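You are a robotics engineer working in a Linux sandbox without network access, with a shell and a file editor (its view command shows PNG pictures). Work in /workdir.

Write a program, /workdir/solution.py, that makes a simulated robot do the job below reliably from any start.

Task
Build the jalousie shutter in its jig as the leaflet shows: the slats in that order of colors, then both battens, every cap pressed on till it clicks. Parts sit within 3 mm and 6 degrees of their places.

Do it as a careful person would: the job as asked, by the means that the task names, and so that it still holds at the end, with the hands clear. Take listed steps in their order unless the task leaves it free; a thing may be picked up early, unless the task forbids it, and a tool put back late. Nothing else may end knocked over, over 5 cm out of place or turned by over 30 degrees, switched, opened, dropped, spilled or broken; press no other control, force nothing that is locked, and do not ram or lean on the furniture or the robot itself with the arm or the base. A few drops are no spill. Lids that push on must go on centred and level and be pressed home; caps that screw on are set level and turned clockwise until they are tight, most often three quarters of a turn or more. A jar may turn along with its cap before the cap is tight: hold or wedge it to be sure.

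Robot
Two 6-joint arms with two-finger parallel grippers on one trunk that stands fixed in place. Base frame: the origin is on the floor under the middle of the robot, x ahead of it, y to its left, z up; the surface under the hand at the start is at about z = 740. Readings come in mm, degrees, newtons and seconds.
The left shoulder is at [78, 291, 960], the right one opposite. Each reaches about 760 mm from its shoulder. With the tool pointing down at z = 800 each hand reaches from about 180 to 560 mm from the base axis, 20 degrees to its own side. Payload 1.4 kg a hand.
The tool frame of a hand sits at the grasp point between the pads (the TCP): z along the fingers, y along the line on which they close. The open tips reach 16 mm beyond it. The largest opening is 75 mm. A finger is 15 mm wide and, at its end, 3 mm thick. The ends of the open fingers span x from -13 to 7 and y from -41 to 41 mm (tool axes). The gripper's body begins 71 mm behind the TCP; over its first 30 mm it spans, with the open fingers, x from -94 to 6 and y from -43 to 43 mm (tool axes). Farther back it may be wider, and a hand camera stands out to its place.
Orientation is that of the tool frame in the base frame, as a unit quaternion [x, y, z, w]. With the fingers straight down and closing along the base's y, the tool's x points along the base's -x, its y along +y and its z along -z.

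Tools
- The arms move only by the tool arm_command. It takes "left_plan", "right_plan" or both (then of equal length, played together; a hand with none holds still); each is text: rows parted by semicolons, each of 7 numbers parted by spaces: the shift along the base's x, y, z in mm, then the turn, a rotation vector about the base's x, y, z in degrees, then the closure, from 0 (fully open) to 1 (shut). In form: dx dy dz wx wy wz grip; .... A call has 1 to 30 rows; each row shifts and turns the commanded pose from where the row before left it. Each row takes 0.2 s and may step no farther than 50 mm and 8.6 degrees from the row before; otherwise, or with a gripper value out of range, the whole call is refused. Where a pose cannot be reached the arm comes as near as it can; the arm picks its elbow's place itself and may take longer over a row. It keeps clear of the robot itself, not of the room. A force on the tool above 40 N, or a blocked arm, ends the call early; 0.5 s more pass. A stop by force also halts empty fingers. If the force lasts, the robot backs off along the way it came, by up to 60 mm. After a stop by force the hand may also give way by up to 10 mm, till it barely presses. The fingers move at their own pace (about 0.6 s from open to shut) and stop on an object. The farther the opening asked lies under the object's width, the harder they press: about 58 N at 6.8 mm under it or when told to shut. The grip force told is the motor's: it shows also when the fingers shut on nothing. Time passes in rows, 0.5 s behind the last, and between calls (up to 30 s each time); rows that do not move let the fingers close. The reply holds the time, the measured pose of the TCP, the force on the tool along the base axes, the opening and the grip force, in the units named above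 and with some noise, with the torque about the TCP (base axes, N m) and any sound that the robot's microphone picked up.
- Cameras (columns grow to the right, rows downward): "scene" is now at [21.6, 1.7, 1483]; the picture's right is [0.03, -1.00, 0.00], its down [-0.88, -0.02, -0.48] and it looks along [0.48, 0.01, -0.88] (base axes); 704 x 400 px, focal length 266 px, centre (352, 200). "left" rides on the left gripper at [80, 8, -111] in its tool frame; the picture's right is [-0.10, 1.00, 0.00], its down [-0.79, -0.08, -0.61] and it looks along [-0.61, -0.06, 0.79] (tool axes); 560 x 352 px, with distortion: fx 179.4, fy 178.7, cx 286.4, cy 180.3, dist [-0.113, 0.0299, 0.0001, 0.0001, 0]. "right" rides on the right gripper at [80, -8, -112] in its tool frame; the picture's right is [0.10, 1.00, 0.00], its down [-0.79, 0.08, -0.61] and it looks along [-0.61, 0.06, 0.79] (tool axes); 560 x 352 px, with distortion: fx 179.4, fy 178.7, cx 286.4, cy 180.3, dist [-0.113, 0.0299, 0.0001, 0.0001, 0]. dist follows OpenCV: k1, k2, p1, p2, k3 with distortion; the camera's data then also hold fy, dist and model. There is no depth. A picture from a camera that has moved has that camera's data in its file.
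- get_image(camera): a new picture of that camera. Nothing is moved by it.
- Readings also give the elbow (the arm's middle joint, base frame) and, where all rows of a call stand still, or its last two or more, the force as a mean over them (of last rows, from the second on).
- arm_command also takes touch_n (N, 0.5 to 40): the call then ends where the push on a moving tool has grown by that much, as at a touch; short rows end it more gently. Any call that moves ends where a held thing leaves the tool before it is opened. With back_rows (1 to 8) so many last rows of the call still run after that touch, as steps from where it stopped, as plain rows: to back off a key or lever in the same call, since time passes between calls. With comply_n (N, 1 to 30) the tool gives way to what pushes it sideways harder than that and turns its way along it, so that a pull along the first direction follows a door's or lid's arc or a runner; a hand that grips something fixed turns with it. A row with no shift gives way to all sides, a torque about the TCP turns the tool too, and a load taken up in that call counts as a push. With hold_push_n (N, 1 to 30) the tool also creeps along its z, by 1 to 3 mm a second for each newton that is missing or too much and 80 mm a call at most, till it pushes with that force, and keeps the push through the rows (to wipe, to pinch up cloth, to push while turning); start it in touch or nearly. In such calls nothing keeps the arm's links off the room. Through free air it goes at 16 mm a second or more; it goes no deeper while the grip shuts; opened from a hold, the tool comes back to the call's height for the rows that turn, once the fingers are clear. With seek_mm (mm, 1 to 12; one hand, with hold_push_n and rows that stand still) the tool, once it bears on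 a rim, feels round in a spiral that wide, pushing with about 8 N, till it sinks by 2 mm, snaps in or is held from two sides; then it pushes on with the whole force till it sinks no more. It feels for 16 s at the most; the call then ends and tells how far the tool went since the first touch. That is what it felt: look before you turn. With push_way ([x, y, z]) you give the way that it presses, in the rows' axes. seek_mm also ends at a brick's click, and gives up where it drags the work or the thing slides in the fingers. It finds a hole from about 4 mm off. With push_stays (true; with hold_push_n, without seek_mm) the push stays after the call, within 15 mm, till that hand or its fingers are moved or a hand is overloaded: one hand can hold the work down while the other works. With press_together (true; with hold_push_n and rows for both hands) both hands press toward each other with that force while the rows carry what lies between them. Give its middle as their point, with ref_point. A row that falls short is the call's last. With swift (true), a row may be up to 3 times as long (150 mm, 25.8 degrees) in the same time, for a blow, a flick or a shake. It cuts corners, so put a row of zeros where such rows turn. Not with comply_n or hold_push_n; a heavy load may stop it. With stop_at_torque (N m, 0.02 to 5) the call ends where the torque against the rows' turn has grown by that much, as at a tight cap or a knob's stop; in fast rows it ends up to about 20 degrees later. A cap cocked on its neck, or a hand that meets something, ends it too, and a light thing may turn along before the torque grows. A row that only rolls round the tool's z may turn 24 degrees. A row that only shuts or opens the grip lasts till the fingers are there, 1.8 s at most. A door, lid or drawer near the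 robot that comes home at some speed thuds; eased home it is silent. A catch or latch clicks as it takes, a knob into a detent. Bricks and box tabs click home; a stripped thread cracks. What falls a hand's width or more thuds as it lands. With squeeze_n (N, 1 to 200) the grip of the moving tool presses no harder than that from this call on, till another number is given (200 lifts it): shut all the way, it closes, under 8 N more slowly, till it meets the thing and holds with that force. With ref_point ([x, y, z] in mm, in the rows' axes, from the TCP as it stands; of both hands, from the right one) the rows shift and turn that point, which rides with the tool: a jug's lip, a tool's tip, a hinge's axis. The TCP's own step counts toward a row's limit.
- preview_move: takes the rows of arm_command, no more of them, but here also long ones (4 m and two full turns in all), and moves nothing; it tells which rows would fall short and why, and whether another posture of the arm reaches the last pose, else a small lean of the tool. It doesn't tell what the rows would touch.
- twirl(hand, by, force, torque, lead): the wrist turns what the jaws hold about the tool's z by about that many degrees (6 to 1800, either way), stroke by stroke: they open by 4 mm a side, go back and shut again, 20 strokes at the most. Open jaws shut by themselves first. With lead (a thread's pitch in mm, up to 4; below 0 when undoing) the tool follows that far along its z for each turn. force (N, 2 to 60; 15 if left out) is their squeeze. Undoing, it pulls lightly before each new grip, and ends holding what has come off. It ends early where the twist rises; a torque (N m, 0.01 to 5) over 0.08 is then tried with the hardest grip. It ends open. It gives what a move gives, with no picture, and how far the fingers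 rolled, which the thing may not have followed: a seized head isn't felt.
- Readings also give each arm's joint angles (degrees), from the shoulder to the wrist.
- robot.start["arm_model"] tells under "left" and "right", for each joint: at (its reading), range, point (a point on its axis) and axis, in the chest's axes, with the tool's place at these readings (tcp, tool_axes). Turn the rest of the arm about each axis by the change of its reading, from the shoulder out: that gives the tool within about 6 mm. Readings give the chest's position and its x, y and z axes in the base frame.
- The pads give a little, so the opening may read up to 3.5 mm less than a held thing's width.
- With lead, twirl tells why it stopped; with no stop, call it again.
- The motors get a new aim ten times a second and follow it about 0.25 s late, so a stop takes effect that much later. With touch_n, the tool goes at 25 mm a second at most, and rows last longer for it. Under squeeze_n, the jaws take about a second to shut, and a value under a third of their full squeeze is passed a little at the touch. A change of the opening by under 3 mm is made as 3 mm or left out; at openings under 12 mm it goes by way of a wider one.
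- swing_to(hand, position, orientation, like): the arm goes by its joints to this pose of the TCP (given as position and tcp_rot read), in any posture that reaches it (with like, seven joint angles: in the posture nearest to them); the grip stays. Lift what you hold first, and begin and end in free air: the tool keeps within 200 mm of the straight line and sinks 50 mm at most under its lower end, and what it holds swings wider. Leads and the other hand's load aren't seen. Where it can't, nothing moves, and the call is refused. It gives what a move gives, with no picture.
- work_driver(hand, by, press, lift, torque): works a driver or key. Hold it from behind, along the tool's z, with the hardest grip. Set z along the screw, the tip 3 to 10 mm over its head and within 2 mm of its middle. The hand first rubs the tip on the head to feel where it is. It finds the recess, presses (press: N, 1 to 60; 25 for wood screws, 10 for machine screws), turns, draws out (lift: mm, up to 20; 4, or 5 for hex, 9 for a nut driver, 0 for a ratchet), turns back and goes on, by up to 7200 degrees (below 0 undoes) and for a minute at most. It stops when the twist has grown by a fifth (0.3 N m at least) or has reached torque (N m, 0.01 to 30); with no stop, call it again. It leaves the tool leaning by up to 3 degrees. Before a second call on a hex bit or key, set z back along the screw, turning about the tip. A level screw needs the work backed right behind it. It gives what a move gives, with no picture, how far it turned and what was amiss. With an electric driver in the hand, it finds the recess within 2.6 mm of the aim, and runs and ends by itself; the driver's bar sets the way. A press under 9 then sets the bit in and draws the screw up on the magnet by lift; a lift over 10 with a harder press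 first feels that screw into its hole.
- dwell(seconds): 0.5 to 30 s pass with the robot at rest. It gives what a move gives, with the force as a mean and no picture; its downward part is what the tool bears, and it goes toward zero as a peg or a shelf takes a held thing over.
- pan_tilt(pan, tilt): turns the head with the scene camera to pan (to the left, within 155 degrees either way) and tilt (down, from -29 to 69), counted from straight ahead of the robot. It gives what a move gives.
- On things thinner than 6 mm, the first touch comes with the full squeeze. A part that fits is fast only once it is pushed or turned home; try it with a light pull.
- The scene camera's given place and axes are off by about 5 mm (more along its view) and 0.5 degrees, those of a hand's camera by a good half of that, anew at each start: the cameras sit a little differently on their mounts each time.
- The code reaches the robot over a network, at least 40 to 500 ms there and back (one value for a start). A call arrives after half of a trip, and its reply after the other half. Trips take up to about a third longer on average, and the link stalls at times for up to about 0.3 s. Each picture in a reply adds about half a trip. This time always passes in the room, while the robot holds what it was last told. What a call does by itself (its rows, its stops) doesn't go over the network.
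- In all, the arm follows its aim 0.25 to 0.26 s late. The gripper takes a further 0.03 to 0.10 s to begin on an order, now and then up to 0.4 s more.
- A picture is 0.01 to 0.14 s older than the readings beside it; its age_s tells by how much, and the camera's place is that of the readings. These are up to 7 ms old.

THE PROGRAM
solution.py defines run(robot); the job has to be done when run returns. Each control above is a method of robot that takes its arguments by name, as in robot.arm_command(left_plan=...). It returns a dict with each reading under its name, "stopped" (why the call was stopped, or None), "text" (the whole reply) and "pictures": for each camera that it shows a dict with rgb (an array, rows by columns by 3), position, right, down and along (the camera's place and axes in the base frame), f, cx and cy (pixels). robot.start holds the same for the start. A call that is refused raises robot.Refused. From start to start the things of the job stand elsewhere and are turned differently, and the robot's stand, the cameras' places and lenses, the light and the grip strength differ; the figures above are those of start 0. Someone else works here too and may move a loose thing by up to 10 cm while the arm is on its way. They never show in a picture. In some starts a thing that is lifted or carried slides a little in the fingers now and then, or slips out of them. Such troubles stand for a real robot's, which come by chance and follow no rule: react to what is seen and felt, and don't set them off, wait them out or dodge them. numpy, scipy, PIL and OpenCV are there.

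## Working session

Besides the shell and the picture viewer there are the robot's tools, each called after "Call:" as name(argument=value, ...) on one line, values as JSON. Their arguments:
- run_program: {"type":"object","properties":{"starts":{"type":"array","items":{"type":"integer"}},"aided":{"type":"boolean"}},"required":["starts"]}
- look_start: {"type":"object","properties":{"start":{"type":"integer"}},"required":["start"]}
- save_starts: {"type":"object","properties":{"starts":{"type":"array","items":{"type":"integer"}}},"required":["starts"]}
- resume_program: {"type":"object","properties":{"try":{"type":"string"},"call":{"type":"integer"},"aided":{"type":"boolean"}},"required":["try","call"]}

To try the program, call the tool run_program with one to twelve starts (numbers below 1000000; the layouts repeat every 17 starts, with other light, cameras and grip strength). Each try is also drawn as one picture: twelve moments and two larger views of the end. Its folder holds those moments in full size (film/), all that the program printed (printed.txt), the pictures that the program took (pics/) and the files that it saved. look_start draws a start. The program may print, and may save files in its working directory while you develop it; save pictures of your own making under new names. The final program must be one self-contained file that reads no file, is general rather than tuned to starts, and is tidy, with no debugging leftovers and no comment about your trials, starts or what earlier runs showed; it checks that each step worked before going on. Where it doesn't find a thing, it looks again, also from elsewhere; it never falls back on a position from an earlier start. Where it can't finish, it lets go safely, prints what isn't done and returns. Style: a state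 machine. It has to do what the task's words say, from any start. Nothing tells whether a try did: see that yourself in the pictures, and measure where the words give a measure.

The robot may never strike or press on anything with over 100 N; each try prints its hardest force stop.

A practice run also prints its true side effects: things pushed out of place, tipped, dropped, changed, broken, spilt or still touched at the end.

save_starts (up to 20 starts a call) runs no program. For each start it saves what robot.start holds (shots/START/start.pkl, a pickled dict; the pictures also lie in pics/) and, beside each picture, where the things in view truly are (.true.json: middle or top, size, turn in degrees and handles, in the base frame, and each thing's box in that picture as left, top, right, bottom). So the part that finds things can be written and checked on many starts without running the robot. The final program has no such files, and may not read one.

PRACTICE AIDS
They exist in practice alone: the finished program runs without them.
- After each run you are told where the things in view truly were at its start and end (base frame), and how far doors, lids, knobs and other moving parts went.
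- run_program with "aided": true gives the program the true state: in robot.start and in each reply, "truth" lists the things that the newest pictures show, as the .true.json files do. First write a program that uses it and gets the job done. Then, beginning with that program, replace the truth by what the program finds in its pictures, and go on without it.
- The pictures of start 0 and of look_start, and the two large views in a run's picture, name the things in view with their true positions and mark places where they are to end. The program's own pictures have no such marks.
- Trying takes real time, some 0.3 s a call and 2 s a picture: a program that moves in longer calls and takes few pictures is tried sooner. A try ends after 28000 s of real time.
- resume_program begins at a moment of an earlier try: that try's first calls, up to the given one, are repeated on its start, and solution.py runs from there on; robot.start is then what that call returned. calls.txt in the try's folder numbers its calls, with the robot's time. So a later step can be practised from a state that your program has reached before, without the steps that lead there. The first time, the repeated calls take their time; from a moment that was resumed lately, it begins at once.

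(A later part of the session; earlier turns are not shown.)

```bash
cd /workdir; ls; wc -l src/*.py; cat build.py; cat src/a_geo.py
```

```text
build.py
dev.txt
ev.sh
kin0.py
lg.sh
mont.py
ovz.py
pics
pm.py
runs
shots
solution.py
src
start0
tmp
zoom.py
   296 src/a_geo.py
   292 src/b_see.py
    67 src/base0.py
   393 src/c_kin.py
   178 src/d_survey.py
   496 src/e_plan.py
   732 src/f_job.py
   166 src/z_dev.py
  2620 total
import sys,glob
args=dict(a.split('=',1) for a in sys.argv[1:] if '=' in a)
src=''.join(open(f).read() for f in sorted(glob.glob('/workdir/src/[a-h]_*.py')))
if 'final' not in sys.argv:
    src+='\nRESUME, STOP, PATCH = %r, %r, %r\n'%(args.get('resume') and '/workdir/runs/'+args['resume'],args.get('stop'),args.get('patch'))+open('/workdir/src/z_dev.py').read()
    if 'extra' in args: src+=open(args['extra']).read()
compile(src,'solution.py','exec')
open('/workdir/solution.py','w').write(src); print(len(src.split('\n')),'lines')
"""Builds the jalousie shutter in its jig: six slats, two battens, four caps.

The shutter frame is the reference for everything. Cameras and parts are located by fitting
the edges of solid models to the pictures, and each arm is calibrated against the frame as
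it works. Lengths are in mm, angles in degrees, and poses are 4 x 4 matrices in the base frame.
"""
import contextlib
import copy
import itertools
import re

import cv2
import numpy as np
from scipy.linalg import block_diag, eigvalsh
from scipy.sparse.csgraph import dijkstra
from scipy.spatial import ConvexHull
from scipy.spatial.transform import Rotation

X, Y, Z = 0, 1, 2
TABLE = 740.0


# ---------------------------------------------------------------- poses

def shift(x=0.0, y=0.0, z=0.0):
    offset = np.stack(np.broadcast_arrays(x, y, z), -1)
    pose = np.tile(np.eye(4), offset.shape[:-1] + (1, 1))
    pose[..., :3, 3] = offset
    return pose


def turn(axis, degrees):
    angle = np.radians(degrees)
    i, j = (axis + 1) % 3, (axis + 2) % 3
    pose = np.tile(np.eye(4), np.shape(angle) + (1, 1))
    pose[..., i, i] = pose[..., j, j] = np.cos(angle)
    pose[..., j, i], pose[..., i, j] = np.sin(angle), -np.sin(angle)
    return pose


def inverse(pose):
    return np.linalg.inv(pose)


def carry(pose, points):
    return points @ np.swapaxes(pose[..., :3, :3], -1, -2) + pose[..., None, :3, 3]


def difference(start, end):
    """The shift and the rotation vector, along the base axes, from one pose to another."""
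    rotation = Rotation.from_matrix(end[..., :3, :3] @ np.swapaxes(start[..., :3, :3], -1, -2))
    return np.concatenate([end[..., :3, 3] - start[..., :3, 3], rotation.as_rotvec(degrees=True)], -1)


def moved(pose, step):
    """A pose after a shift and a turn, both along the base axes."""
    step = np.asarray(step, float)
    result = pose.copy()
    result[..., :3, :3] = Rotation.from_rotvec(step[..., 3:], degrees=True).as_matrix() @ pose[..., :3, :3]
    result[..., :3, 3] += step[..., :3]
    return result


def gap(start, end):
    """The distance and the angle between two poses."""
    step = difference(start, end)
    return norm(step[..., :3]), norm(step[..., 3:])


def norm(vectors):
    return np.linalg.norm(vectors, axis=-1)


def unit(vectors):
    return vectors / (norm(vectors)[..., None] + 1e-9)


def bearing(way):
    return np.degrees(np.arctan2(way[..., Y], way[..., X]))


def grid(*axes):
    return np.array(list(itertools.product(*axes)), float)


DOWN = turn(Y, 180.0)


# ---------------------------------------------------------------- solids

class Solid:
    """A convex body, given by its corners."""

    def __init__(self, corners):
        hull = ConvexHull(corners)
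        self.corners = hull.points[hull.vertices]
        self.middle = (self.corners.min(0) + self.corners.max(0)) / 2
        self.extent = self.corners.max(0) - self.middle
        self.triangles = hull.points[hull.simplices]
        self.planes, face = np.unique(hull.equations.round(5) + 0.0, axis=0, return_inverse=True)
        edges = [(np.delete(hull.simplices[a], k), face[a], face[b])
                 for a, beside in enumerate(hull.neighbors) for k, b in enumerate(beside) if face[a] < face[b]]
        self.edges = hull.points[np.array([edge[0] for edge in edges])]
        self.sides = np.array([edge[1:] for edge in edges])

    def distance(self, points):
        """A lower bound of the distance from each point; negative inside."""
        heights = self.planes[:, :3] @ np.reshape(points, (-1, 3)).T + self.planes[:, 3:]
        return heights.max(0).reshape(np.shape(points)[:-1])

    def hides(self, points, eye, grown):
        """Tells for each point whether the grown solid lies between it and the eye."""
        height = points @ self.planes[:, :3].T + self.planes[:, 3] - grown
        rise = (eye - points) @ self.planes[:, :3].T + 1e-9
        crossing = -height / rise
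        enters = np.where(rise < 0, crossing, 3.0 / norm(eye - points)[:, None]).max(1)
        return enters < np.where(rise > 0, crossing, 1.0).min(1)

    def outline(self, eye, spacing, rounding):
        """Rows of point, tangent and inward direction along the silhouette, evenly spread as the eye sees them."""
        facing = self.planes[:, :3] @ eye + self.planes[:, 3] > 0
        on_rim, rows = facing[self.sides[:, 0]] != facing[self.sides[:, 1]], []
        for (a, b), faces in zip(self.edges[on_rim], self.planes[self.sides[on_rim], :3].sum(1)):
            outward = unit(np.cross(a - eye, b - a))
            outward *= np.sign(outward @ faces)
            count = max(1, round(norm(b - a) / spacing), round(norm(unit(a - eye) - unit(b - eye)) / 0.03))
            odds = (np.arange(count) + 0.5) * norm(a - eye) / ((count - np.arange(count) - 0.5) * norm(b - eye))
            points = a + np.outer(odds / (1 + odds), b - a) + rounding * (outward - faces)
            rows += [(point, unit(b - a), -outward) for point in points]
        return np.reshape(rows, (-1, 3, 3))

    def skin(self, spacing):
        """Points spread over the surface."""
        points = [self.corners]
        for triangle in self.triangles:
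            count = int(norm(triangle - np.roll(triangle, 1, 0)).max() / spacing * 2) + 1
            shares = np.array([(i, j, count - i - j) for i in range(count + 1) for j in range(count + 1 - i)])
            points.append(shares @ triangle / count)
        points = np.vstack(points)
        first = np.unique((points / spacing).round(), axis=0, return_index=True)[1]
        return points[np.union1d(first, np.arange(len(self.corners)))]


def along(a, b, spacing):
    count = max(1, int(norm(b - a) / spacing + 0.5))
    return a + (b - a) * (np.arange(count)[:, None] + 0.5) / count


def box(xs, ys, zs):
    return Solid(grid(xs, ys, zs))


def lathe(profile, x=0.0, y=0.0, facets=16):
    angles = np.linspace(0, 2 * np.pi, facets, endpoint=False)
    return Solid([(x + r * np.cos(a), y + r * np.sin(a), z) for r, z in profile for a in angles])


class Thing:
    """A rigid thing in the room. One with a colour can be located by its edges."""
    spacing, rounding = 6.0, 0.0

    def __init__(self, solids, pose, colour=None):
        self.solids, self.pose, self.colour = solids, pose, colour

    def edges(self, eye):
        return np.concatenate([solid.outline(eye, self.spacing, self.rounding) for solid in self.solids])

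    def place(self):
        return self.pose[:3, 3]


def distance(points, things, far=60.0):
    """About how far each point is from the nearest thing, up to `far`."""
    flat = np.reshape(points, (-1, 3))
    columns, result = np.ascontiguousarray(flat.T, np.float32), np.full(len(flat), far)
    low, high = columns.min(1, initial=np.inf), columns.max(1, initial=-np.inf)
    for thing in things:
        for solid in thing.solids:
            middle, reach = carry(thing.pose, solid.middle[None])[0], np.abs(thing.pose[:3, :3]) @ solid.extent + far
            if (middle - reach < high).all() and (middle + reach > low).all():
                near = np.flatnonzero((np.abs(columns - middle[:, None].astype(np.float32)) < reach[:, None]).all(0))
                result[near] = np.minimum(result[near], solid.distance(carry(inverse(thing.pose), flat[near])))
    return result.reshape(np.shape(points)[:-1])


# ---------------------------------------------------------------- the kit

FRAME_HALF, FRAME_INSIDE, FRAME_TOP = (98.0, 152.0), (66.7, 122.0), 47.0
GROOVES, GROOVE_SLANT, GROOVE_WIDTH = -105.0 + 36.0 * np.arange(6), 35.0, 7.8
PINS, PIN_RADIUS, PIN_TOP = grid((82.5, -82.5), (-110.0, 110.0)), 2.8, 64.0
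SLAT_HALF = np.array([75.0, 3.5, 23.0])
BATTEN_HALF = np.array([152.0, 15.5, 4.5])
CAP_RADIUS, CAP_HEIGHT = 8.0, 14.0
MOUTH = np.array([[0.0, 0.0, -CAP_HEIGHT / 2]])
SLAT_STANDS, HOLDER_PITCH = 31.0, 40.0
SLAT_COLOURS = ('red', 'yellow', 'blue')


class Frame(Thing):
    """The shutter frame, with its origin on the table, x across its rails and y toward its knob."""

    def __init__(self, pose):
        (xo, yo), (xi, yi), top = FRAME_HALF, FRAME_INSIDE, FRAME_TOP
        solids = [box((s * xi, s * xo), (-yo, yo), (0, top)) for s in (1, -1)]
        solids += [box((-xo, xo), (s * yi, s * yo), (0, top)) for s in (1, -1)]
        solids.append(lathe([(10, top), (10, 65)], y=137.0, facets=8))
        super().__init__(solids, pose, 'white')
        up, slope = (0, 0, 1), np.tan(np.radians(GROOVE_SLANT))
        half = GROOVE_WIDTH / 2 / np.cos(np.radians(GROOVE_SLANT))
        lines = [((-xo, -148, top), (-xo, 148, top), (1, 0, 0), up), ((-xo, -115, 0), (-xo, 115, 0), up, (-1, 0, 0))]
        for s in (1, -1):
            lines += [((-94, s * yo, top), (94, s * yo, top), (0, -s, 0), up),
                      ((-63, s * yi, top), (63, s * yi, top), (0, s, 0), up),
                      ((-60, s * yi, 0), (60, s * yi, 0), up, (0, -s, 0)),
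                      ((s * xi, -115, 0), (s * xi, 115, 0), up, (-s, 0, 0)),
                      ((s * xi, 90, top), (s * xi, 118, top), (s, 0, 0), up)]
            lines += [((s * xi, y + 11, top), (s * xi, y + 24, top), (s, 0, 0), up) for y in GROOVES[:-1]]
            lines += [((s * xi, y + w * half + slope * (top - 8), 8), (s * xi, y + w * half + slope * 10, top - 10),
                       (0, w, 0), (-s, 0, 0)) for y in GROOVES for w in (1, -1)]
        self.marks = np.array([(point, unit(b - a), bright, face) for a, b, bright, face in np.array(lines, float)
                               for point in along(a, b, 6.0 if a[Z] + b[Z] else 18.0)])

    def edges(self, eye):
        facing = (unit(eye - self.marks[:, 0]) * self.marks[:, 3]).sum(1) > 0.12
        return self.marks[facing, :3]


class Jig(Thing):
    def __init__(self, pose):
        corners = [box((x * 72, x * 122), (y * 126, y * 176), (0, 12)) for x, y in grid((1, -1), (1, -1))]
        super().__init__(corners, pose)


class Pin(Thing):
    SOLID = lathe([(PIN_RADIUS, FRAME_TOP), (PIN_RADIUS, PIN_TOP - 0.6), (PIN_RADIUS - 0.6, PIN_TOP)], facets=10)
    spacing = 1.6

    def __init__(self, pose):
        super().__init__([self.SOLID], pose, 'bronze')

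    def edges(self, eye):
        """From afar it is too thin to be measured."""
        return super().edges(eye) if norm(eye) < 380 else np.zeros((0, 3, 3))


class Slat(Thing):
    """Its x runs along its length, y through its thickness and z across its width."""
    SOLID, rounding = box(*zip(-SLAT_HALF, SLAT_HALF)), 1.0

    def __init__(self, pose, colour):
        super().__init__([self.SOLID], pose, colour)

    def stands(self):
        return abs(self.pose[Z, Z]) > 0.9


class Holder(Thing):
    """The piece of the holder that a slat stands in."""
    SOLIDS = [box((-45, 45), (-HOLDER_PITCH / 2, HOLDER_PITCH / 2), (-SLAT_STANDS, 22 - SLAT_STANDS))]

    def __init__(self, slat_pose):
        super().__init__(self.SOLIDS, slat_pose)


class Batten(Thing):
    """Its x runs along its length, y across its width and z along its holes."""
    SOLID, rounding = box(*zip(-BATTEN_HALF, BATTEN_HALF)), 1.0

    def __init__(self, pose):
        super().__init__([self.SOLID], pose, 'green')


class Cap(Thing):
    """Its z runs from its mouth to its dome."""
    SOLID = lathe([(CAP_RADIUS, -7), (CAP_RADIUS, 3.6), (6.6, 5.2), (3.5, 6.5), (0.5, 7)])
    spacing = 2.0

    def __init__(self, pose):
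        super().__init__([self.SOLID], pose, 'brass')

    def stands(self):
        return self.pose[Z, Z] > 0.9

    def edges(self, eye):
        """From nearby the dome's outline is lost in its glints."""
        rows = super().edges(eye)
        return rows[(rows[:, 0, Z] < 3.5) | (norm(eye) > 400)]


class Leaflet(Thing):
    """It stands on its lower edge; its y runs to the left and its z up the sheet."""
    LEAN, RAISED = 30.0, 13.0
    SOLIDS = [box((0, 4), (-210, 210), (0, 297))]

    def __init__(self, pose):
        super().__init__(self.SOLIDS, pose, 'white')
```

```bash
cd /workdir; cat src/d_survey.py
```

```text
# ---------------------------------------------------------------- finding things

BENCH = np.array([[-380.0, -595.0], [450.0, 595.0]])
STRIPE = 10.7


def find_frame(view):
    frame = Frame(shift(560.0, 50.0, TABLE))
    sweep(view, frame, [], 260, 6.5, np.arange(-30, 31, 5))
    sweep(view, frame, [], 8, 2, np.arange(-4, 5))
    if Fit(frame, [(view, frame)], [], spread(frame, (3, 3, 1e-3, 1e-3, 1e-3, 1))).share < 0.5:
        raise Trouble('the frame is not in sight')
    return frame


def coverage(view, slat, things):
    """How much of a standing slat's upper part shows its colour."""
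    points = carry(slat.pose, grid(np.linspace(-68, 68, 12), (0,), (15, 21)))
    points = points[view.shows(points, things)]
    return np.minimum(sample(view.shade(slat.colour), view.project(points)), 1).mean() if len(points) > 6 else 0.0


class Bench:
    """All that stands on the table."""

    def __init__(self, view):
        self.frame = find_frame(view)
        self.pins, self.jig = [Pin(self.frame.pose @ shift(x, y)) for x, y in PINS], Jig(self.frame.pose)
        self.next_bench = Thing([box((-100, 700), (BENCH[0, Y] - 700, BENCH[0, Y] - 150), (0, 180))], self.frame.pose)
        self.holders, self.loose, self.fitted, self.mirages = [], [], [], []
        self.leaflet = Leaflet(self.frame.pose @ shift(220.0, 0.0, Leaflet.RAISED) @ turn(Y, Leaflet.LEAN))
        self.steady(view)
        sweep(view, self.leaflet, [self.frame], 130, 5, np.arange(-30, 31, 3), 2.0)
        sweep(view, self.leaflet, [self.frame], 8, 2, np.arange(-3, 4), 2.0)
        fit = Fit(self.leaflet, [(view, self.leaflet)], [self.frame], spread(self.leaflet, (5, 5, 2, 0.5, 1, 2)))
        if fit.share < 0.4:
            raise Trouble('the leaflet is not in sight')

    def fixtures(self):
        return [self.frame, self.jig, self.leaflet, self.next_bench] + self.pins + self.fitted

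    def landmarks(self):
        return [self.frame] + self.pins + [part for part in self.fitted if isinstance(part, Batten)]

    def add_fitted(self, part):
        self.fitted.append(part)
        if isinstance(part, Batten):
            self.frame.marks = self.frame.marks[distance(carry(self.frame.pose, self.frame.marks[:, 0]), [part]) > 1.5]

    def things(self, *without):
        return [thing for thing in self.fixtures() + self.holders + self.loose if thing not in without]

    def steady(self, view):
        """Corrects the pose of the head's camera by what it sees of the frame."""
        pairs = [(view, mark) for mark in self.landmarks()]
        best_fit(view, pairs, self.fixtures(), spread(view, (4, 4, 7, 0.4, 0.4, 0.4)), 0.8, 6)

    def take_stock(self, view):
        """Adds the loose parts that a view shows, and keeps the holder's empty pieces while it has not moved."""
        for find in (self.find_slats, self.find_battens, self.find_caps):
            self.loose += [part for part in find(view) if self.is_new(part)]
        filled = [Holder(part.pose) for part in self.loose if isinstance(part, Slat) and part.stands()]
        if filled and self.in_holder(filled[0]):
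            filled += [piece for piece in self.holders if distance(piece.place() - (0, 0, 20), filled) > 0]
        self.holders = filled or self.holders

    def in_holder(self, slat):
        return any(norm(slat.place() - piece.place()) < 12 for piece in self.holders)

    def is_new(self, part):
        return all(other.colour != part.colour or norm(other.place() - part.place()) > 20 for other in self.loose)

    def is_real(self, part):
        """Tells whether a part could lie there, and has not been looked for there in vain."""
        return (all(norm(part.place() - place) > 12 for place in self.mirages)
                and distance(carry(part.pose, part.SOLID.skin(14)), self.fixtures()).min() > -5)

    def blobs(self, view, colour, height, things):
        """Yields the places, at a height over the table, that each patch of a colour covers."""
        _, labels = cv2.connectedComponents((view.shade(colour) > 0.5).astype(np.uint8))
        rows, columns = np.nonzero(labels)
        places = view.on_level(np.c_[columns, rows], TABLE + height)
        shown = view.shows(places, things) & ~hidden(places, view.pose[:3, 3], self.fitted, 5)
        labels = labels[rows, columns] * shown
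        for label in np.unique(labels[labels > 0]):
            middle = carry(inverse(self.frame.pose), places[labels == label]).mean(0)[:2]
            if (BENCH[0] < middle).all() and (middle < BENCH[1]).all():
                yield places[labels == label]

    def long_blobs(self, view, colour, height):
        """Yields a pose, with its x along the patch, for each patch that is as long as a part."""
        for places in self.blobs(view, colour, height, self.fixtures()):
            if len(places) > 25:
                middle = places.mean(0)
                way = np.linalg.svd(places - middle, full_matrices=False)[2][0]
                ends = np.percentile((places - middle) @ way, (1, 99))
                if ends[1] - ends[0] > 90:
                    yield shift(*middle + way * ends.mean()) @ turn(Z, bearing(way))

    def find_battens(self, view):
        found, things = [], self.fixtures()
        for pose in self.long_blobs(view, 'green', BATTEN_HALF[Z]):
            batten = Batten(pose)
            sweep(view, batten, things, 21, 3, np.arange(-6, 7, 2))
            if sweep(view, batten, things, 4, 1, np.arange(-1.5, 2, 0.5)) > 0.55 and self.is_real(batten):
                found.append(batten)
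        return found

    def find_slats(self, view):
        """The slats that stand in their holder, and any that lie flat."""
        candidates, found, things = [], [], self.fixtures()
        for colour in SLAT_COLOURS:
            for pose in self.long_blobs(view, colour, SLAT_STANDS):
                candidates.append(Slat(pose, colour))
            for pose in self.long_blobs(view, colour, SLAT_HALF[Y]):
                candidates.append(Slat(pose @ turn(X, 90.0), colour))
        for slat in candidates:
            sweep(view, slat, things, 40, 4, np.arange(-24, 25, 4))
        scores = np.array([sweep(view, slat, things, 4, 1, np.arange(-3, 4)) for slat in candidates])
        scores += [0.3 * self.in_holder(slat) for slat in candidates]
        for index in np.argsort(-scores)[:(scores > 0.45).sum()]:
            slat = candidates[index]
            behind = view.on_level(view.project(slat.place()[None]), TABLE)
            if self.is_real(slat) and not hidden(behind, view.pose[:3, 3], found, 8)[0]:
                found += [slat] + (self.neighbours(view, slat) if slat.stands() else [])
        return [slat for index, slat in enumerate(found)
                if all(norm(slat.place() - other.place()) > 25 for other in found[:index])]

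    def neighbours(self, view, first):
        """The slats in the other slots of the holder."""
        found, things = [], self.fixtures()
        for slot in range(1 - len(GROOVES), len(GROOVES)):
            pose = first.pose @ shift(y=slot * HOLDER_PITCH)
            slat = max((Slat(pose, colour) for colour in SLAT_COLOURS), key=lambda slat: coverage(view, slat, things))
            if slot and coverage(view, slat, things) > 0.6:
                found.append(slat)
        return found

    def find_propped(self, view, colour):
        """Yields the parts of a colour that lie on or against other things, each as low as it can and still be seen."""
        things, eye = self.things(), view.pose[:3, 3]
        known = [part for part in self.loose if part.colour == colour]
        heights = TABLE + BATTEN_HALF[Z] + grid(*[np.arange(17) * FRAME_TOP / 8] * 2)
        for level in self.long_blobs(view, colour, FRAME_TOP + 10):
            part = Batten(level) if colour == 'green' else Slat(level @ turn(X, 90.0), colour)
            ends = carry(level, grid((-1, 1), (0,), (0,)) * part.SOLID.extent)
            ends = eye + (ends - eye) * ((heights - eye[Z]) / (ends[:, Z] - eye[Z]))[..., None]
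            way, skin = unit(ends[:, 1] - ends[:, 0]), part.SOLID.skin(14)
            poses = (shift(*ends.mean(1).T) @ turn(Z, bearing(way)) @ turn(Y, -np.degrees(np.arcsin(way[:, Z])))
                     @ inverse(level) @ part.pose)
            poses = [pose for pose in poses[distance(carry(poses, skin), things).min(-1) > -4]
                     if view.shows(carry(pose, skin * (1, 0.5, 0.5)), things).mean() > 0.75]
            if poses and not hidden(view.on_level(view.project(part.place()[None]), TABLE), eye, known, 8)[0]:
                part.pose = min(poses, key=lambda pose: pose[Z, 3])
                yield part

    def find_caps(self, view):
        """The caps on the table, the clearest first."""
        found, things = [], self.things()
        for places in self.blobs(view, 'brass', CAP_HEIGHT / 2, things):
            if len(places) >= 3 and np.ptp(places, axis=0).max() < 45:
                cap = Cap(shift(*places.mean(0)))
                score = sweep(view, cap, things, 6, 1.5, width=1.5)
                if score > 0.55 and distance(cap.place(), things) > CAP_RADIUS - 2 and self.is_real(cap):
                    found.append((score, cap))
        return [cap for _, cap in sorted(found, key=lambda candidate: -candidate[0])]

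    def read_order(self, view):
        """How much the leaflet's view from above speaks for each colour in each groove, counted from the right."""
        spots = carry(self.leaflet.pose, grid((0,), np.arange(-208.0, -98.0), np.arange(54.0, 72.0, 2)))
        if not view.shows(spots, [self.frame]).all():
            return np.zeros((len(GROOVES), len(SLAT_COLOURS)))
        profile = sample(view.rgb, view.project(spots).reshape(110, -1, 2)).mean(1)
        first = np.convolve(profile.min(1), np.ones(round(len(GROOVES) * STRIPE)), 'valid').argmin()
        red, green, blue = profile[np.round(first + STRIPE * (np.arange(len(GROOVES)) + 0.5)).astype(int)].T
        return np.c_[red - 1.3 * green + 0.3 * blue, 0.7 * (green - blue), 1.2 * (blue - red) + 15]
```

```bash
cd /workdir; sed -n 1,380p src/f_job.py
```

```text
# ---------------------------------------------------------------- looking, travelling and gripping

HEAD_TURNS = ((0.0, 52.0), (-25.0, 60.0), (25.0, 60.0))
PRESSES = (10.0, 17.0, 24.0, 30.0, 36.0)
HARD_TO_GET = 3.5


class Crew:
    """The head and the two arms at work on the bench."""

    def __init__(self, robot):
        self.link, self.chance = Link(robot), np.random.default_rng(1)
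        self.arms = [Arm(self.link, 'left'), Arm(self.link, 'right')]
        self.bench, self.planner, self.oriented = None, None, {}

    def other(self, arm):
        return self.arms[arm is self.arms[0]]

    def things(self):
        return self.bench.things() + [arm.part for arm in self.arms if arm.part]

    def overview(self, pan, tilt):
        if norm(np.array(self.link.readings['head pan, tilt']) - (pan, tilt)) > 1:
            self.link.call('pan_tilt', pan=pan, tilt=tilt)
        picture = self.link.picture('scene')
        robot = [thing for arm in self.arms for thing in arm.body() + [arm.part] if thing]
        return View(Lens(picture), camera_pose(picture), robot, picture['rgb'])

    def take_stock(self):
        """Finds the loose parts anew with the head's camera, and gives its view."""
        view = self.overview(*HEAD_TURNS[0])
        self.bench.steady(view)
        self.bench.loose = []
        self.bench.take_stock(view)
        return view

    def view(self, arm, rgb):
        pose = arm.calibration.camera(arm.joints, arm.sense)
        return View(arm.lens, pose, arm.body()[:3] + self.other(arm).body(), rgb)

    def orient(self, arm, rgb):
        """Corrects an arm's calibration by what its camera shows of the frame; tells whether it could."""
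        view, things = self.view(arm, rgb), self.things()
        pairs, doubt = [(view, mark) for mark in self.bench.landmarks()], arm.calibration.doubt(arm.joints, arm.sense)
        if sum(len(Edges(view, thing, things).points) for _, thing in pairs) < 25:
            return False
        lost = blur(view, pairs, things, doubt) > 5
        if lost:
            turn_to_frame(view, self.bench.frame, things, 8)
            doubt = doubt / 4
        fit = best_fit(view, pairs, things, doubt, 0.8, 30 if lost else 4)
        if fit.count < 20 or fit.share < (0.72 if lost else 0.45):
            return False
        arm.learn(fit)
        return True

    def look(self, arm):
        rgb = arm.snap()
        if arm.order is not self.oriented.get(arm) and self.orient(arm, rgb):
            self.oriented[arm] = arm.order
        return self.view(arm, rgb)

    def go(self, arm, goals, wanted=15):
        """Takes an arm to the first of these angles that it can get to."""
        for goal in goals:
            route = self.planner.route(arm, goal, wanted)
            if route is not None:
                return arm.sweep_through(route)
        raise Trouble(f'the {arm.name} arm finds no free way')

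    def go_to(self, arm, pose):
        angles, slack = arm.calibration.solve(pose)
        if slack < 0:
            raise Trouble(f'the {arm.name} arm cannot reach its pose')
        self.go(arm, [angles])

    def park(self, arm):
        if norm(arm.aim - PARKED) > 25:
            self.go(arm, [PARKED, *PARKED + 20 * unit(self.chance.normal(size=(12, 6)))])
        arm.opening = arm.opening if arm.part else FULL_OPENING

    def park_both(self):
        with contextlib.suppress(Trouble):
            self.park(self.arms[0])
        for arm in reversed(self.arms):
            self.park(arm)

    def calibrate(self, arm):
        """Looks at the frame from several sides, to find how the camera sits and how the joints err."""
        arm.calibration = Calibration(arm.side)
        arm.restart()
        middle, shots = self.bench.frame.place() + (0, 0, 30), []
        spots = self.planner.viewpoints(arm, middle, (220, 400), 47, self.planner.obstacles(arm), 150)
        while len(spots) and len(shots) < 7:
            seen = np.array([shot[0] for shot in shots] or [spots.mean(0)])
            novelty = norm((spots[:, None] - seen) * (2, 1.5, 1, 1, 1, 0.6)).min(1)
            index = novelty.argmax() if shots else novelty.argmin()
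            route, spots = self.planner.route(arm, spots[index], 40), np.delete(spots, index, 0)
            if route is not None:
                arm.sweep_through(route)
                rgb = arm.snap()
                shots.append((arm.joints, arm.sense, rgb))
        self.go(arm, [PARKED], 40)
        parked = arm.snap(), arm.joints, arm.sense
        arm.calibration.find_mount(arm.lens, [shot[2] for shot in shots] + [parked[0]])
        for _ in range(2):
            missed = []
            for arm.joints, arm.sense, rgb in shots:
                arm.calibration.travel(np.full(6, 90.0))
                if not self.orient(arm, rgb):
                    missed.append((arm.joints, arm.sense, rgb))
            shots = missed
        arm.calibration.travel(np.full(6, 90.0))
        arm.joints, arm.sense = parked[1:]
        arm.aim = arm.turning_point = arm.angles()
        if len(shots) > 2:
            raise Trouble(f'the {arm.name} camera does not find the frame')

    def locate(self, part, views, covariances, enough=0.8):
        """Fits a part to these views within ever wider bounds; if they do not show it, leaves it and gives None."""
        start, best, pairs = part.pose, None, [(view, part) for view in views]
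        for rank, covariance in enumerate(covariances):
            if best is None or best.merit < enough:
                part.pose = start
                fit = best_fit(part, pairs, self.things(), covariance, 0.8, 8 + 10 * rank)
                best = fit if best is None or (fit.merit > best.merit + 0.04 and fit.surprise < 3.5) else best
        seen = best.count >= 8 and best.share >= 0.55
        part.pose = best.pose if seen else start
        return best if seen else None

    def look_around(self, part, arms):
        """Views of a resting part, each by one of these arms and from another side."""
        views, known = [], 0.0
        for arm in arms:
            self.park(self.other(arm))
            self.go(arm, self.planner.lookouts(arm, part, [], self.other(arm).body(), known))
            views.append(self.look(arm))
            known = known + self.planner.insight(arm, arm.aim, FULL_OPENING, part, [])
        return views

    def in_sight(self, part, view):
        return len(Edges(view, part, self.things()).points) >= 12

    def spot(self, part, view, *sizes):
        """Finds a resting part again, by about these sizes from where it was; its holder moves with it."""
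        start = part.pose
        fit = self.locate(part, [view], [spread(part, (size, size, 1, 0.3, 0.3, 0.4 * size)) for size in sizes], 0.6)
        if fit and isinstance(part, Slat) and part.stands():
            for thing in self.bench.holders + self.bench.loose:
                if isinstance(thing, Holder) or (isinstance(thing, Slat) and thing.stands() and thing is not part):
                    thing.pose = part.pose @ inverse(start) @ thing.pose
        return fit

    def close_on(self, arm, part, grip, way):
        """Brings a hand that stands off along a way onto a part, and shuts it."""
        arm.settle(part.pose @ grip.poses[0], way)
        width = arm.set_jaws(0.0)
        if not -4.5 < width - grip.widths[0] < 2.5:
            arm.set_jaws(grip.widths[0] + GAPE)
            raise Trouble(f'the grip missed the part and shut to {width:.0f} mm')
        arm.part, arm.grip, arm.width, arm.unseen = part, grip.poses[0], grip.widths[0], 0

    @staticmethod
    def let_go(arm, length=WITHDRAWAL):
        """Opens a hand a little and draws it straight back."""
        arm.part, arm.haven = None, None
        arm.set_jaws(arm.width + LET_GO)
        arm.width = 0.0
        arm.line(arm.tool() @ shift(z=-length), 6)

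    @staticmethod
    def draw_back(arm):
        """Takes a hand back to where its close work began, with its part if it still holds one."""
        if not arm.holds():
            arm.part, arm.width = None, 0.0
            if arm.opening == 0:
                arm.set_jaws(arm.reading('grip_width') + LET_GO)
        haven, arm.haven = arm.haven, None
        if haven is not None and gap(arm.tool(), haven)[0] > 5:
            arm.line(haven, 5)

    def bear_down(self, arm, way, forces):
        """Pushes harder step by step until something clicks; sliding off or an overload ends it, too."""
        start = arm.tool()
        with contextlib.suppress(Trouble):
            for force in forces:
                if not self.link.clicked and norm(np.cross(difference(start, arm.tool())[:3], way)) < force / 3:
                    arm.follow([arm.aim], push=force * way)
            arm.follow([arm.aim])

    def put_down(self, arm, tool):
        """Lowers a hand to a pose at which what it holds rests on the table, and lets go."""
        self.go_to(arm, shift(z=25.0) @ tool)
        arm.settle(shift(z=8.0) @ tool, UPRIGHT, 2.0)
        arm.line(shift(z=-2.0) @ tool, 2)
        self.bench.loose.append(arm.part)
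        self.let_go(arm)

    def measure(self, arm, cameras, size):
        """Finds with these arms' cameras how a part, which may have slid by about `size`, sits in the fingers."""
        views, part, pad = [self.look(each) for each in cameras], arm.part, arm.tool() @ shift(*PAD)
        bounds = ((size, 1.2, 1.5 * size), (6, 3, 9), (12, 6, 18))
        if isinstance(part, Cap):
            bounds = ((size, 1.2, 0.6 * size), (2.5, 2, 6))
            for view in views:
                self.sight_on(view, min(self.bench.pins, key=lambda pin: norm(pin.place() - part.place())))
        covariances = [spread(part, (slide, 0.8, slide, roll, swivel, roll), pad) for slide, roll, swivel in bounds]
        if arm not in cameras:
            covariances = [each + spread(part, (size,) * 3 + (0.5,) * 3) for each in covariances]
        if not self.locate(part, views, covariances, 0.55 if isinstance(part, Cap) else 0.8):
            arm.unseen += 1
            raise Trouble('the part is not seen in the hand')
        arm.grip, arm.unseen = inverse(part.pose) @ arm.tool(), 0

    def sight_on(self, view, pin):
        """Turns a view a little, so that it shows a pin just where it is."""
        start = view.pose
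        fit = best_fit(view, [(view, pin)], self.things(), spread(view, (0.01,) * 3 + (0.45, 0.45, 0.01)), 0.8, 10)
        if fit.count < 5 or fit.share < 0.55:
            view.pose = start

    def refine(self, arm, watcher, size):
        """Makes a small correction to a held part's pose; tells whether a hand's camera shows it well enough."""
        seen = self.locate(arm.part, [self.look(watcher)], [spread(arm.part, (size,) * 3 + (0.3 * size,) * 3)])
        arm.grip = inverse(arm.part.pose) @ arm.tool() if seen else arm.grip
        return seen is not None

    def outlooks(self):
        """Yields views of the bench from elsewhere: with the head turned, then from the hands."""
        for pan, tilt in HEAD_TURNS[1:]:
            view = self.overview(pan, tilt)
            self.bench.steady(view)
            yield view
        for arm in self.arms:
            for x, y in grid((700, 550, 350), (100, 400)):
                spot = np.array([x, -arm.side * y, TABLE])
                angles = self.planner.viewpoints(arm, spot, (250, 380), 30, self.planner.obstacles(arm), 40)
                eyes = (arm.calibration.frames(angles)[:, 6] @ arm.calibration.mount)[:, :3, 3]
                self.go(arm, np.vstack([angles[np.argsort(norm((eyes - spot)[:, :2]))], PARKED]))
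                yield self.look(arm)
            self.park(arm)


# ---------------------------------------------------------------- the job

class Job:
    """The state machine: each state is a method that returns the next state.

    find_bench > calibrate > read_leaflet, and then for each berth:
        survey > (search) > choose > (examine) > pick > carry > present > align,
        then insert > check for a slat or a batten, or press for a cap;
    and at last finish.
    From carry a part may first go through rake or hand_over, or back to the table by relay, set_down or put_aside.
    A part that is not seen to be home leads to inspect and push_home, one that has fallen on others to retrieve.
    A step that fails leads to recover, and too many failures at one berth lead to give_up.
    """
    SETBACKS, ROUNDS = 15, 25

    def __init__(self, robot):
        self.crew = Crew(robot)
        self.calibrated, self.votes, self.todo, self.stranded, self.fallen = [], 0.0, None, [], []
        self.part = self.arm = self.grip = self.berth = self.target = self.aimed = None
        self.stroke, self.swap, self.doubted = None, None, np.inf
        self.setbacks = self.rounds = self.tries = self.entries = self.drift = self.rakes = 0
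        self.state = self.find_bench

    def run(self):
        while self.state:
            self.step()

    def step(self):
        try:
            self.state = self.state()
        except (Trouble, ValueError, cv2.error) as trouble:
            self.state = self.setback(trouble, self.recover)

    def setback(self, what, remedy):
        print(f'{self.state.__name__}: {what}')
        self.setbacks += 1
        return remedy if self.setbacks <= self.SETBACKS else self.give_up

    def replan(self):
        crew = self.crew
        crew.planner = Planner(crew.arms, crew.bench, crew.chance, 0.15 * self.setbacks)

    def find_bench(self):
        crew = self.crew
        for arm in crew.arms:
            arm.sweep_through([PARKED])
        view = crew.overview(*HEAD_TURNS[self.setbacks % len(HEAD_TURNS)])
        crew.bench = Bench(view)
        crew.bench.take_stock(view)
        self.votes = crew.bench.read_order(view)
        self.replan()
        return self.calibrate

    def calibrate(self):
        for arm in self.crew.arms:
            if arm not in self.calibrated:
                self.crew.calibrate(arm)
                self.calibrated.append(arm)
        return self.read_leaflet

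    def read_leaflet(self):
        crew, bench, leaflet = self.crew, self.crew.bench, self.crew.bench.leaflet
        panel = carry(leaflet.pose, np.array([[0.0, -155.0, 65.0]]))[0]
        arm = crew.arms[(int(panel[Y] < 0) + self.setbacks) % 2]
        angles = crew.planner.viewpoints(arm, panel, (230, 380), 30, crew.planner.obstacles(arm), 60)
        eyes = (arm.calibration.frames(angles)[:, 6] @ arm.calibration.mount)[:, :3, 3]
        crew.go(arm, angles[np.argsort(norm(eyes - (panel - 230 * leaflet.pose[:3, X])))])
        view = crew.look(arm)
        best_fit(leaflet, [(view, leaflet)], crew.things(), spread(leaflet, (3, 3, 2, 0.3, 0.5, 0.7)), 0.7, 8)
        self.votes = self.votes + 2 * bench.read_order(view)
        order = [SLAT_COLOURS[index] for index in self.votes.argmax(1)]
        if sorted(order) != sorted(SLAT_COLOURS * 2):
            raise Trouble('the order of the colours is not clear')
        print('the leaflet shows, from the right:', ', '.join(order))
        self.todo, self.setbacks = berths(bench.frame, order), 0
        return self.survey

    def survey(self):
        crew = self.crew
        crew.park_both()
        self.rounds += 1
        if not self.todo or self.rounds > self.ROUNDS:
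            return self.give_up if self.todo else self.finish
        self.berth, self.target = self.todo[0], None
        view, colour = crew.take_stock(), self.berth.colour
        if self.berth.kind is not Cap and len(self.stock(colour)) < self.needed(colour):
            self.fallen = list(crew.bench.find_propped(view, colour))
        return self.retrieve if self.fallen else self.search if self.lacking() else self.choose

    def retrieve(self):
        """Finds out with both hands how a part lies that seems to have fallen on other things; it is taken first."""
        crew, fallen, self.fallen = self.crew, self.fallen, []
        for part in fallen:
            crew.bench.loose.append(part)
            views = crew.look_around(part, crew.arms)
            crew.park_both()
            bounds = [spread(part, (6, 4, 4, roll, 2, 2), part.pose) for roll in (3, 10, 25)]
            if crew.locate(part, views, bounds):
                self.replan()
                choice = crew.planner.first_grip([part], self.berth)
                if choice is None:
                    raise Trouble('the fallen part cannot be gripped')
                self.part, self.arm, self.grip = choice
                return self.pick
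            crew.bench.loose.remove(part)
        return self.search if self.lacking() else self.choose

    def needed(self, colour):
        return sum(berth.colour == colour for berth in self.todo)

    def lacking(self):
        """The colour of a part that is wanted and not in sight; all caps are looked for before the battens go on."""
        if not self.stock(self.berth.colour):
            return self.berth.colour
        wants_caps = self.berth.kind is Batten and self.setbacks < 3
        return 'brass' if wants_caps and len(self.stock('brass')) < len(PINS) else None

    def stock(self, colour):
        """The loose parts of a colour: as many as are still needed, and less clear ones after setbacks."""
        parts = [part for part in self.crew.bench.loose if part.colour == colour]
        return parts[:self.needed(colour) + self.setbacks // 2]

    def search(self):
        """Looks from elsewhere for another part that might do."""
        bench, colour = self.crew.bench, self.lacking() or self.berth.colour
        known, bench.mirages = self.stock(colour), bench.mirages[-1:] if self.setbacks % 2 else []
        for view in self.crew.outlooks():
            bench.take_stock(view)
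            if self.stock(colour) != known:
                return self.choose
        raise Trouble(f'a {colour} part is not in sight')

    def choose(self):
        """Chooses a part and a grip. Caps that the battens would shut off are brought nearer before these go on."""
        self.replan()
```

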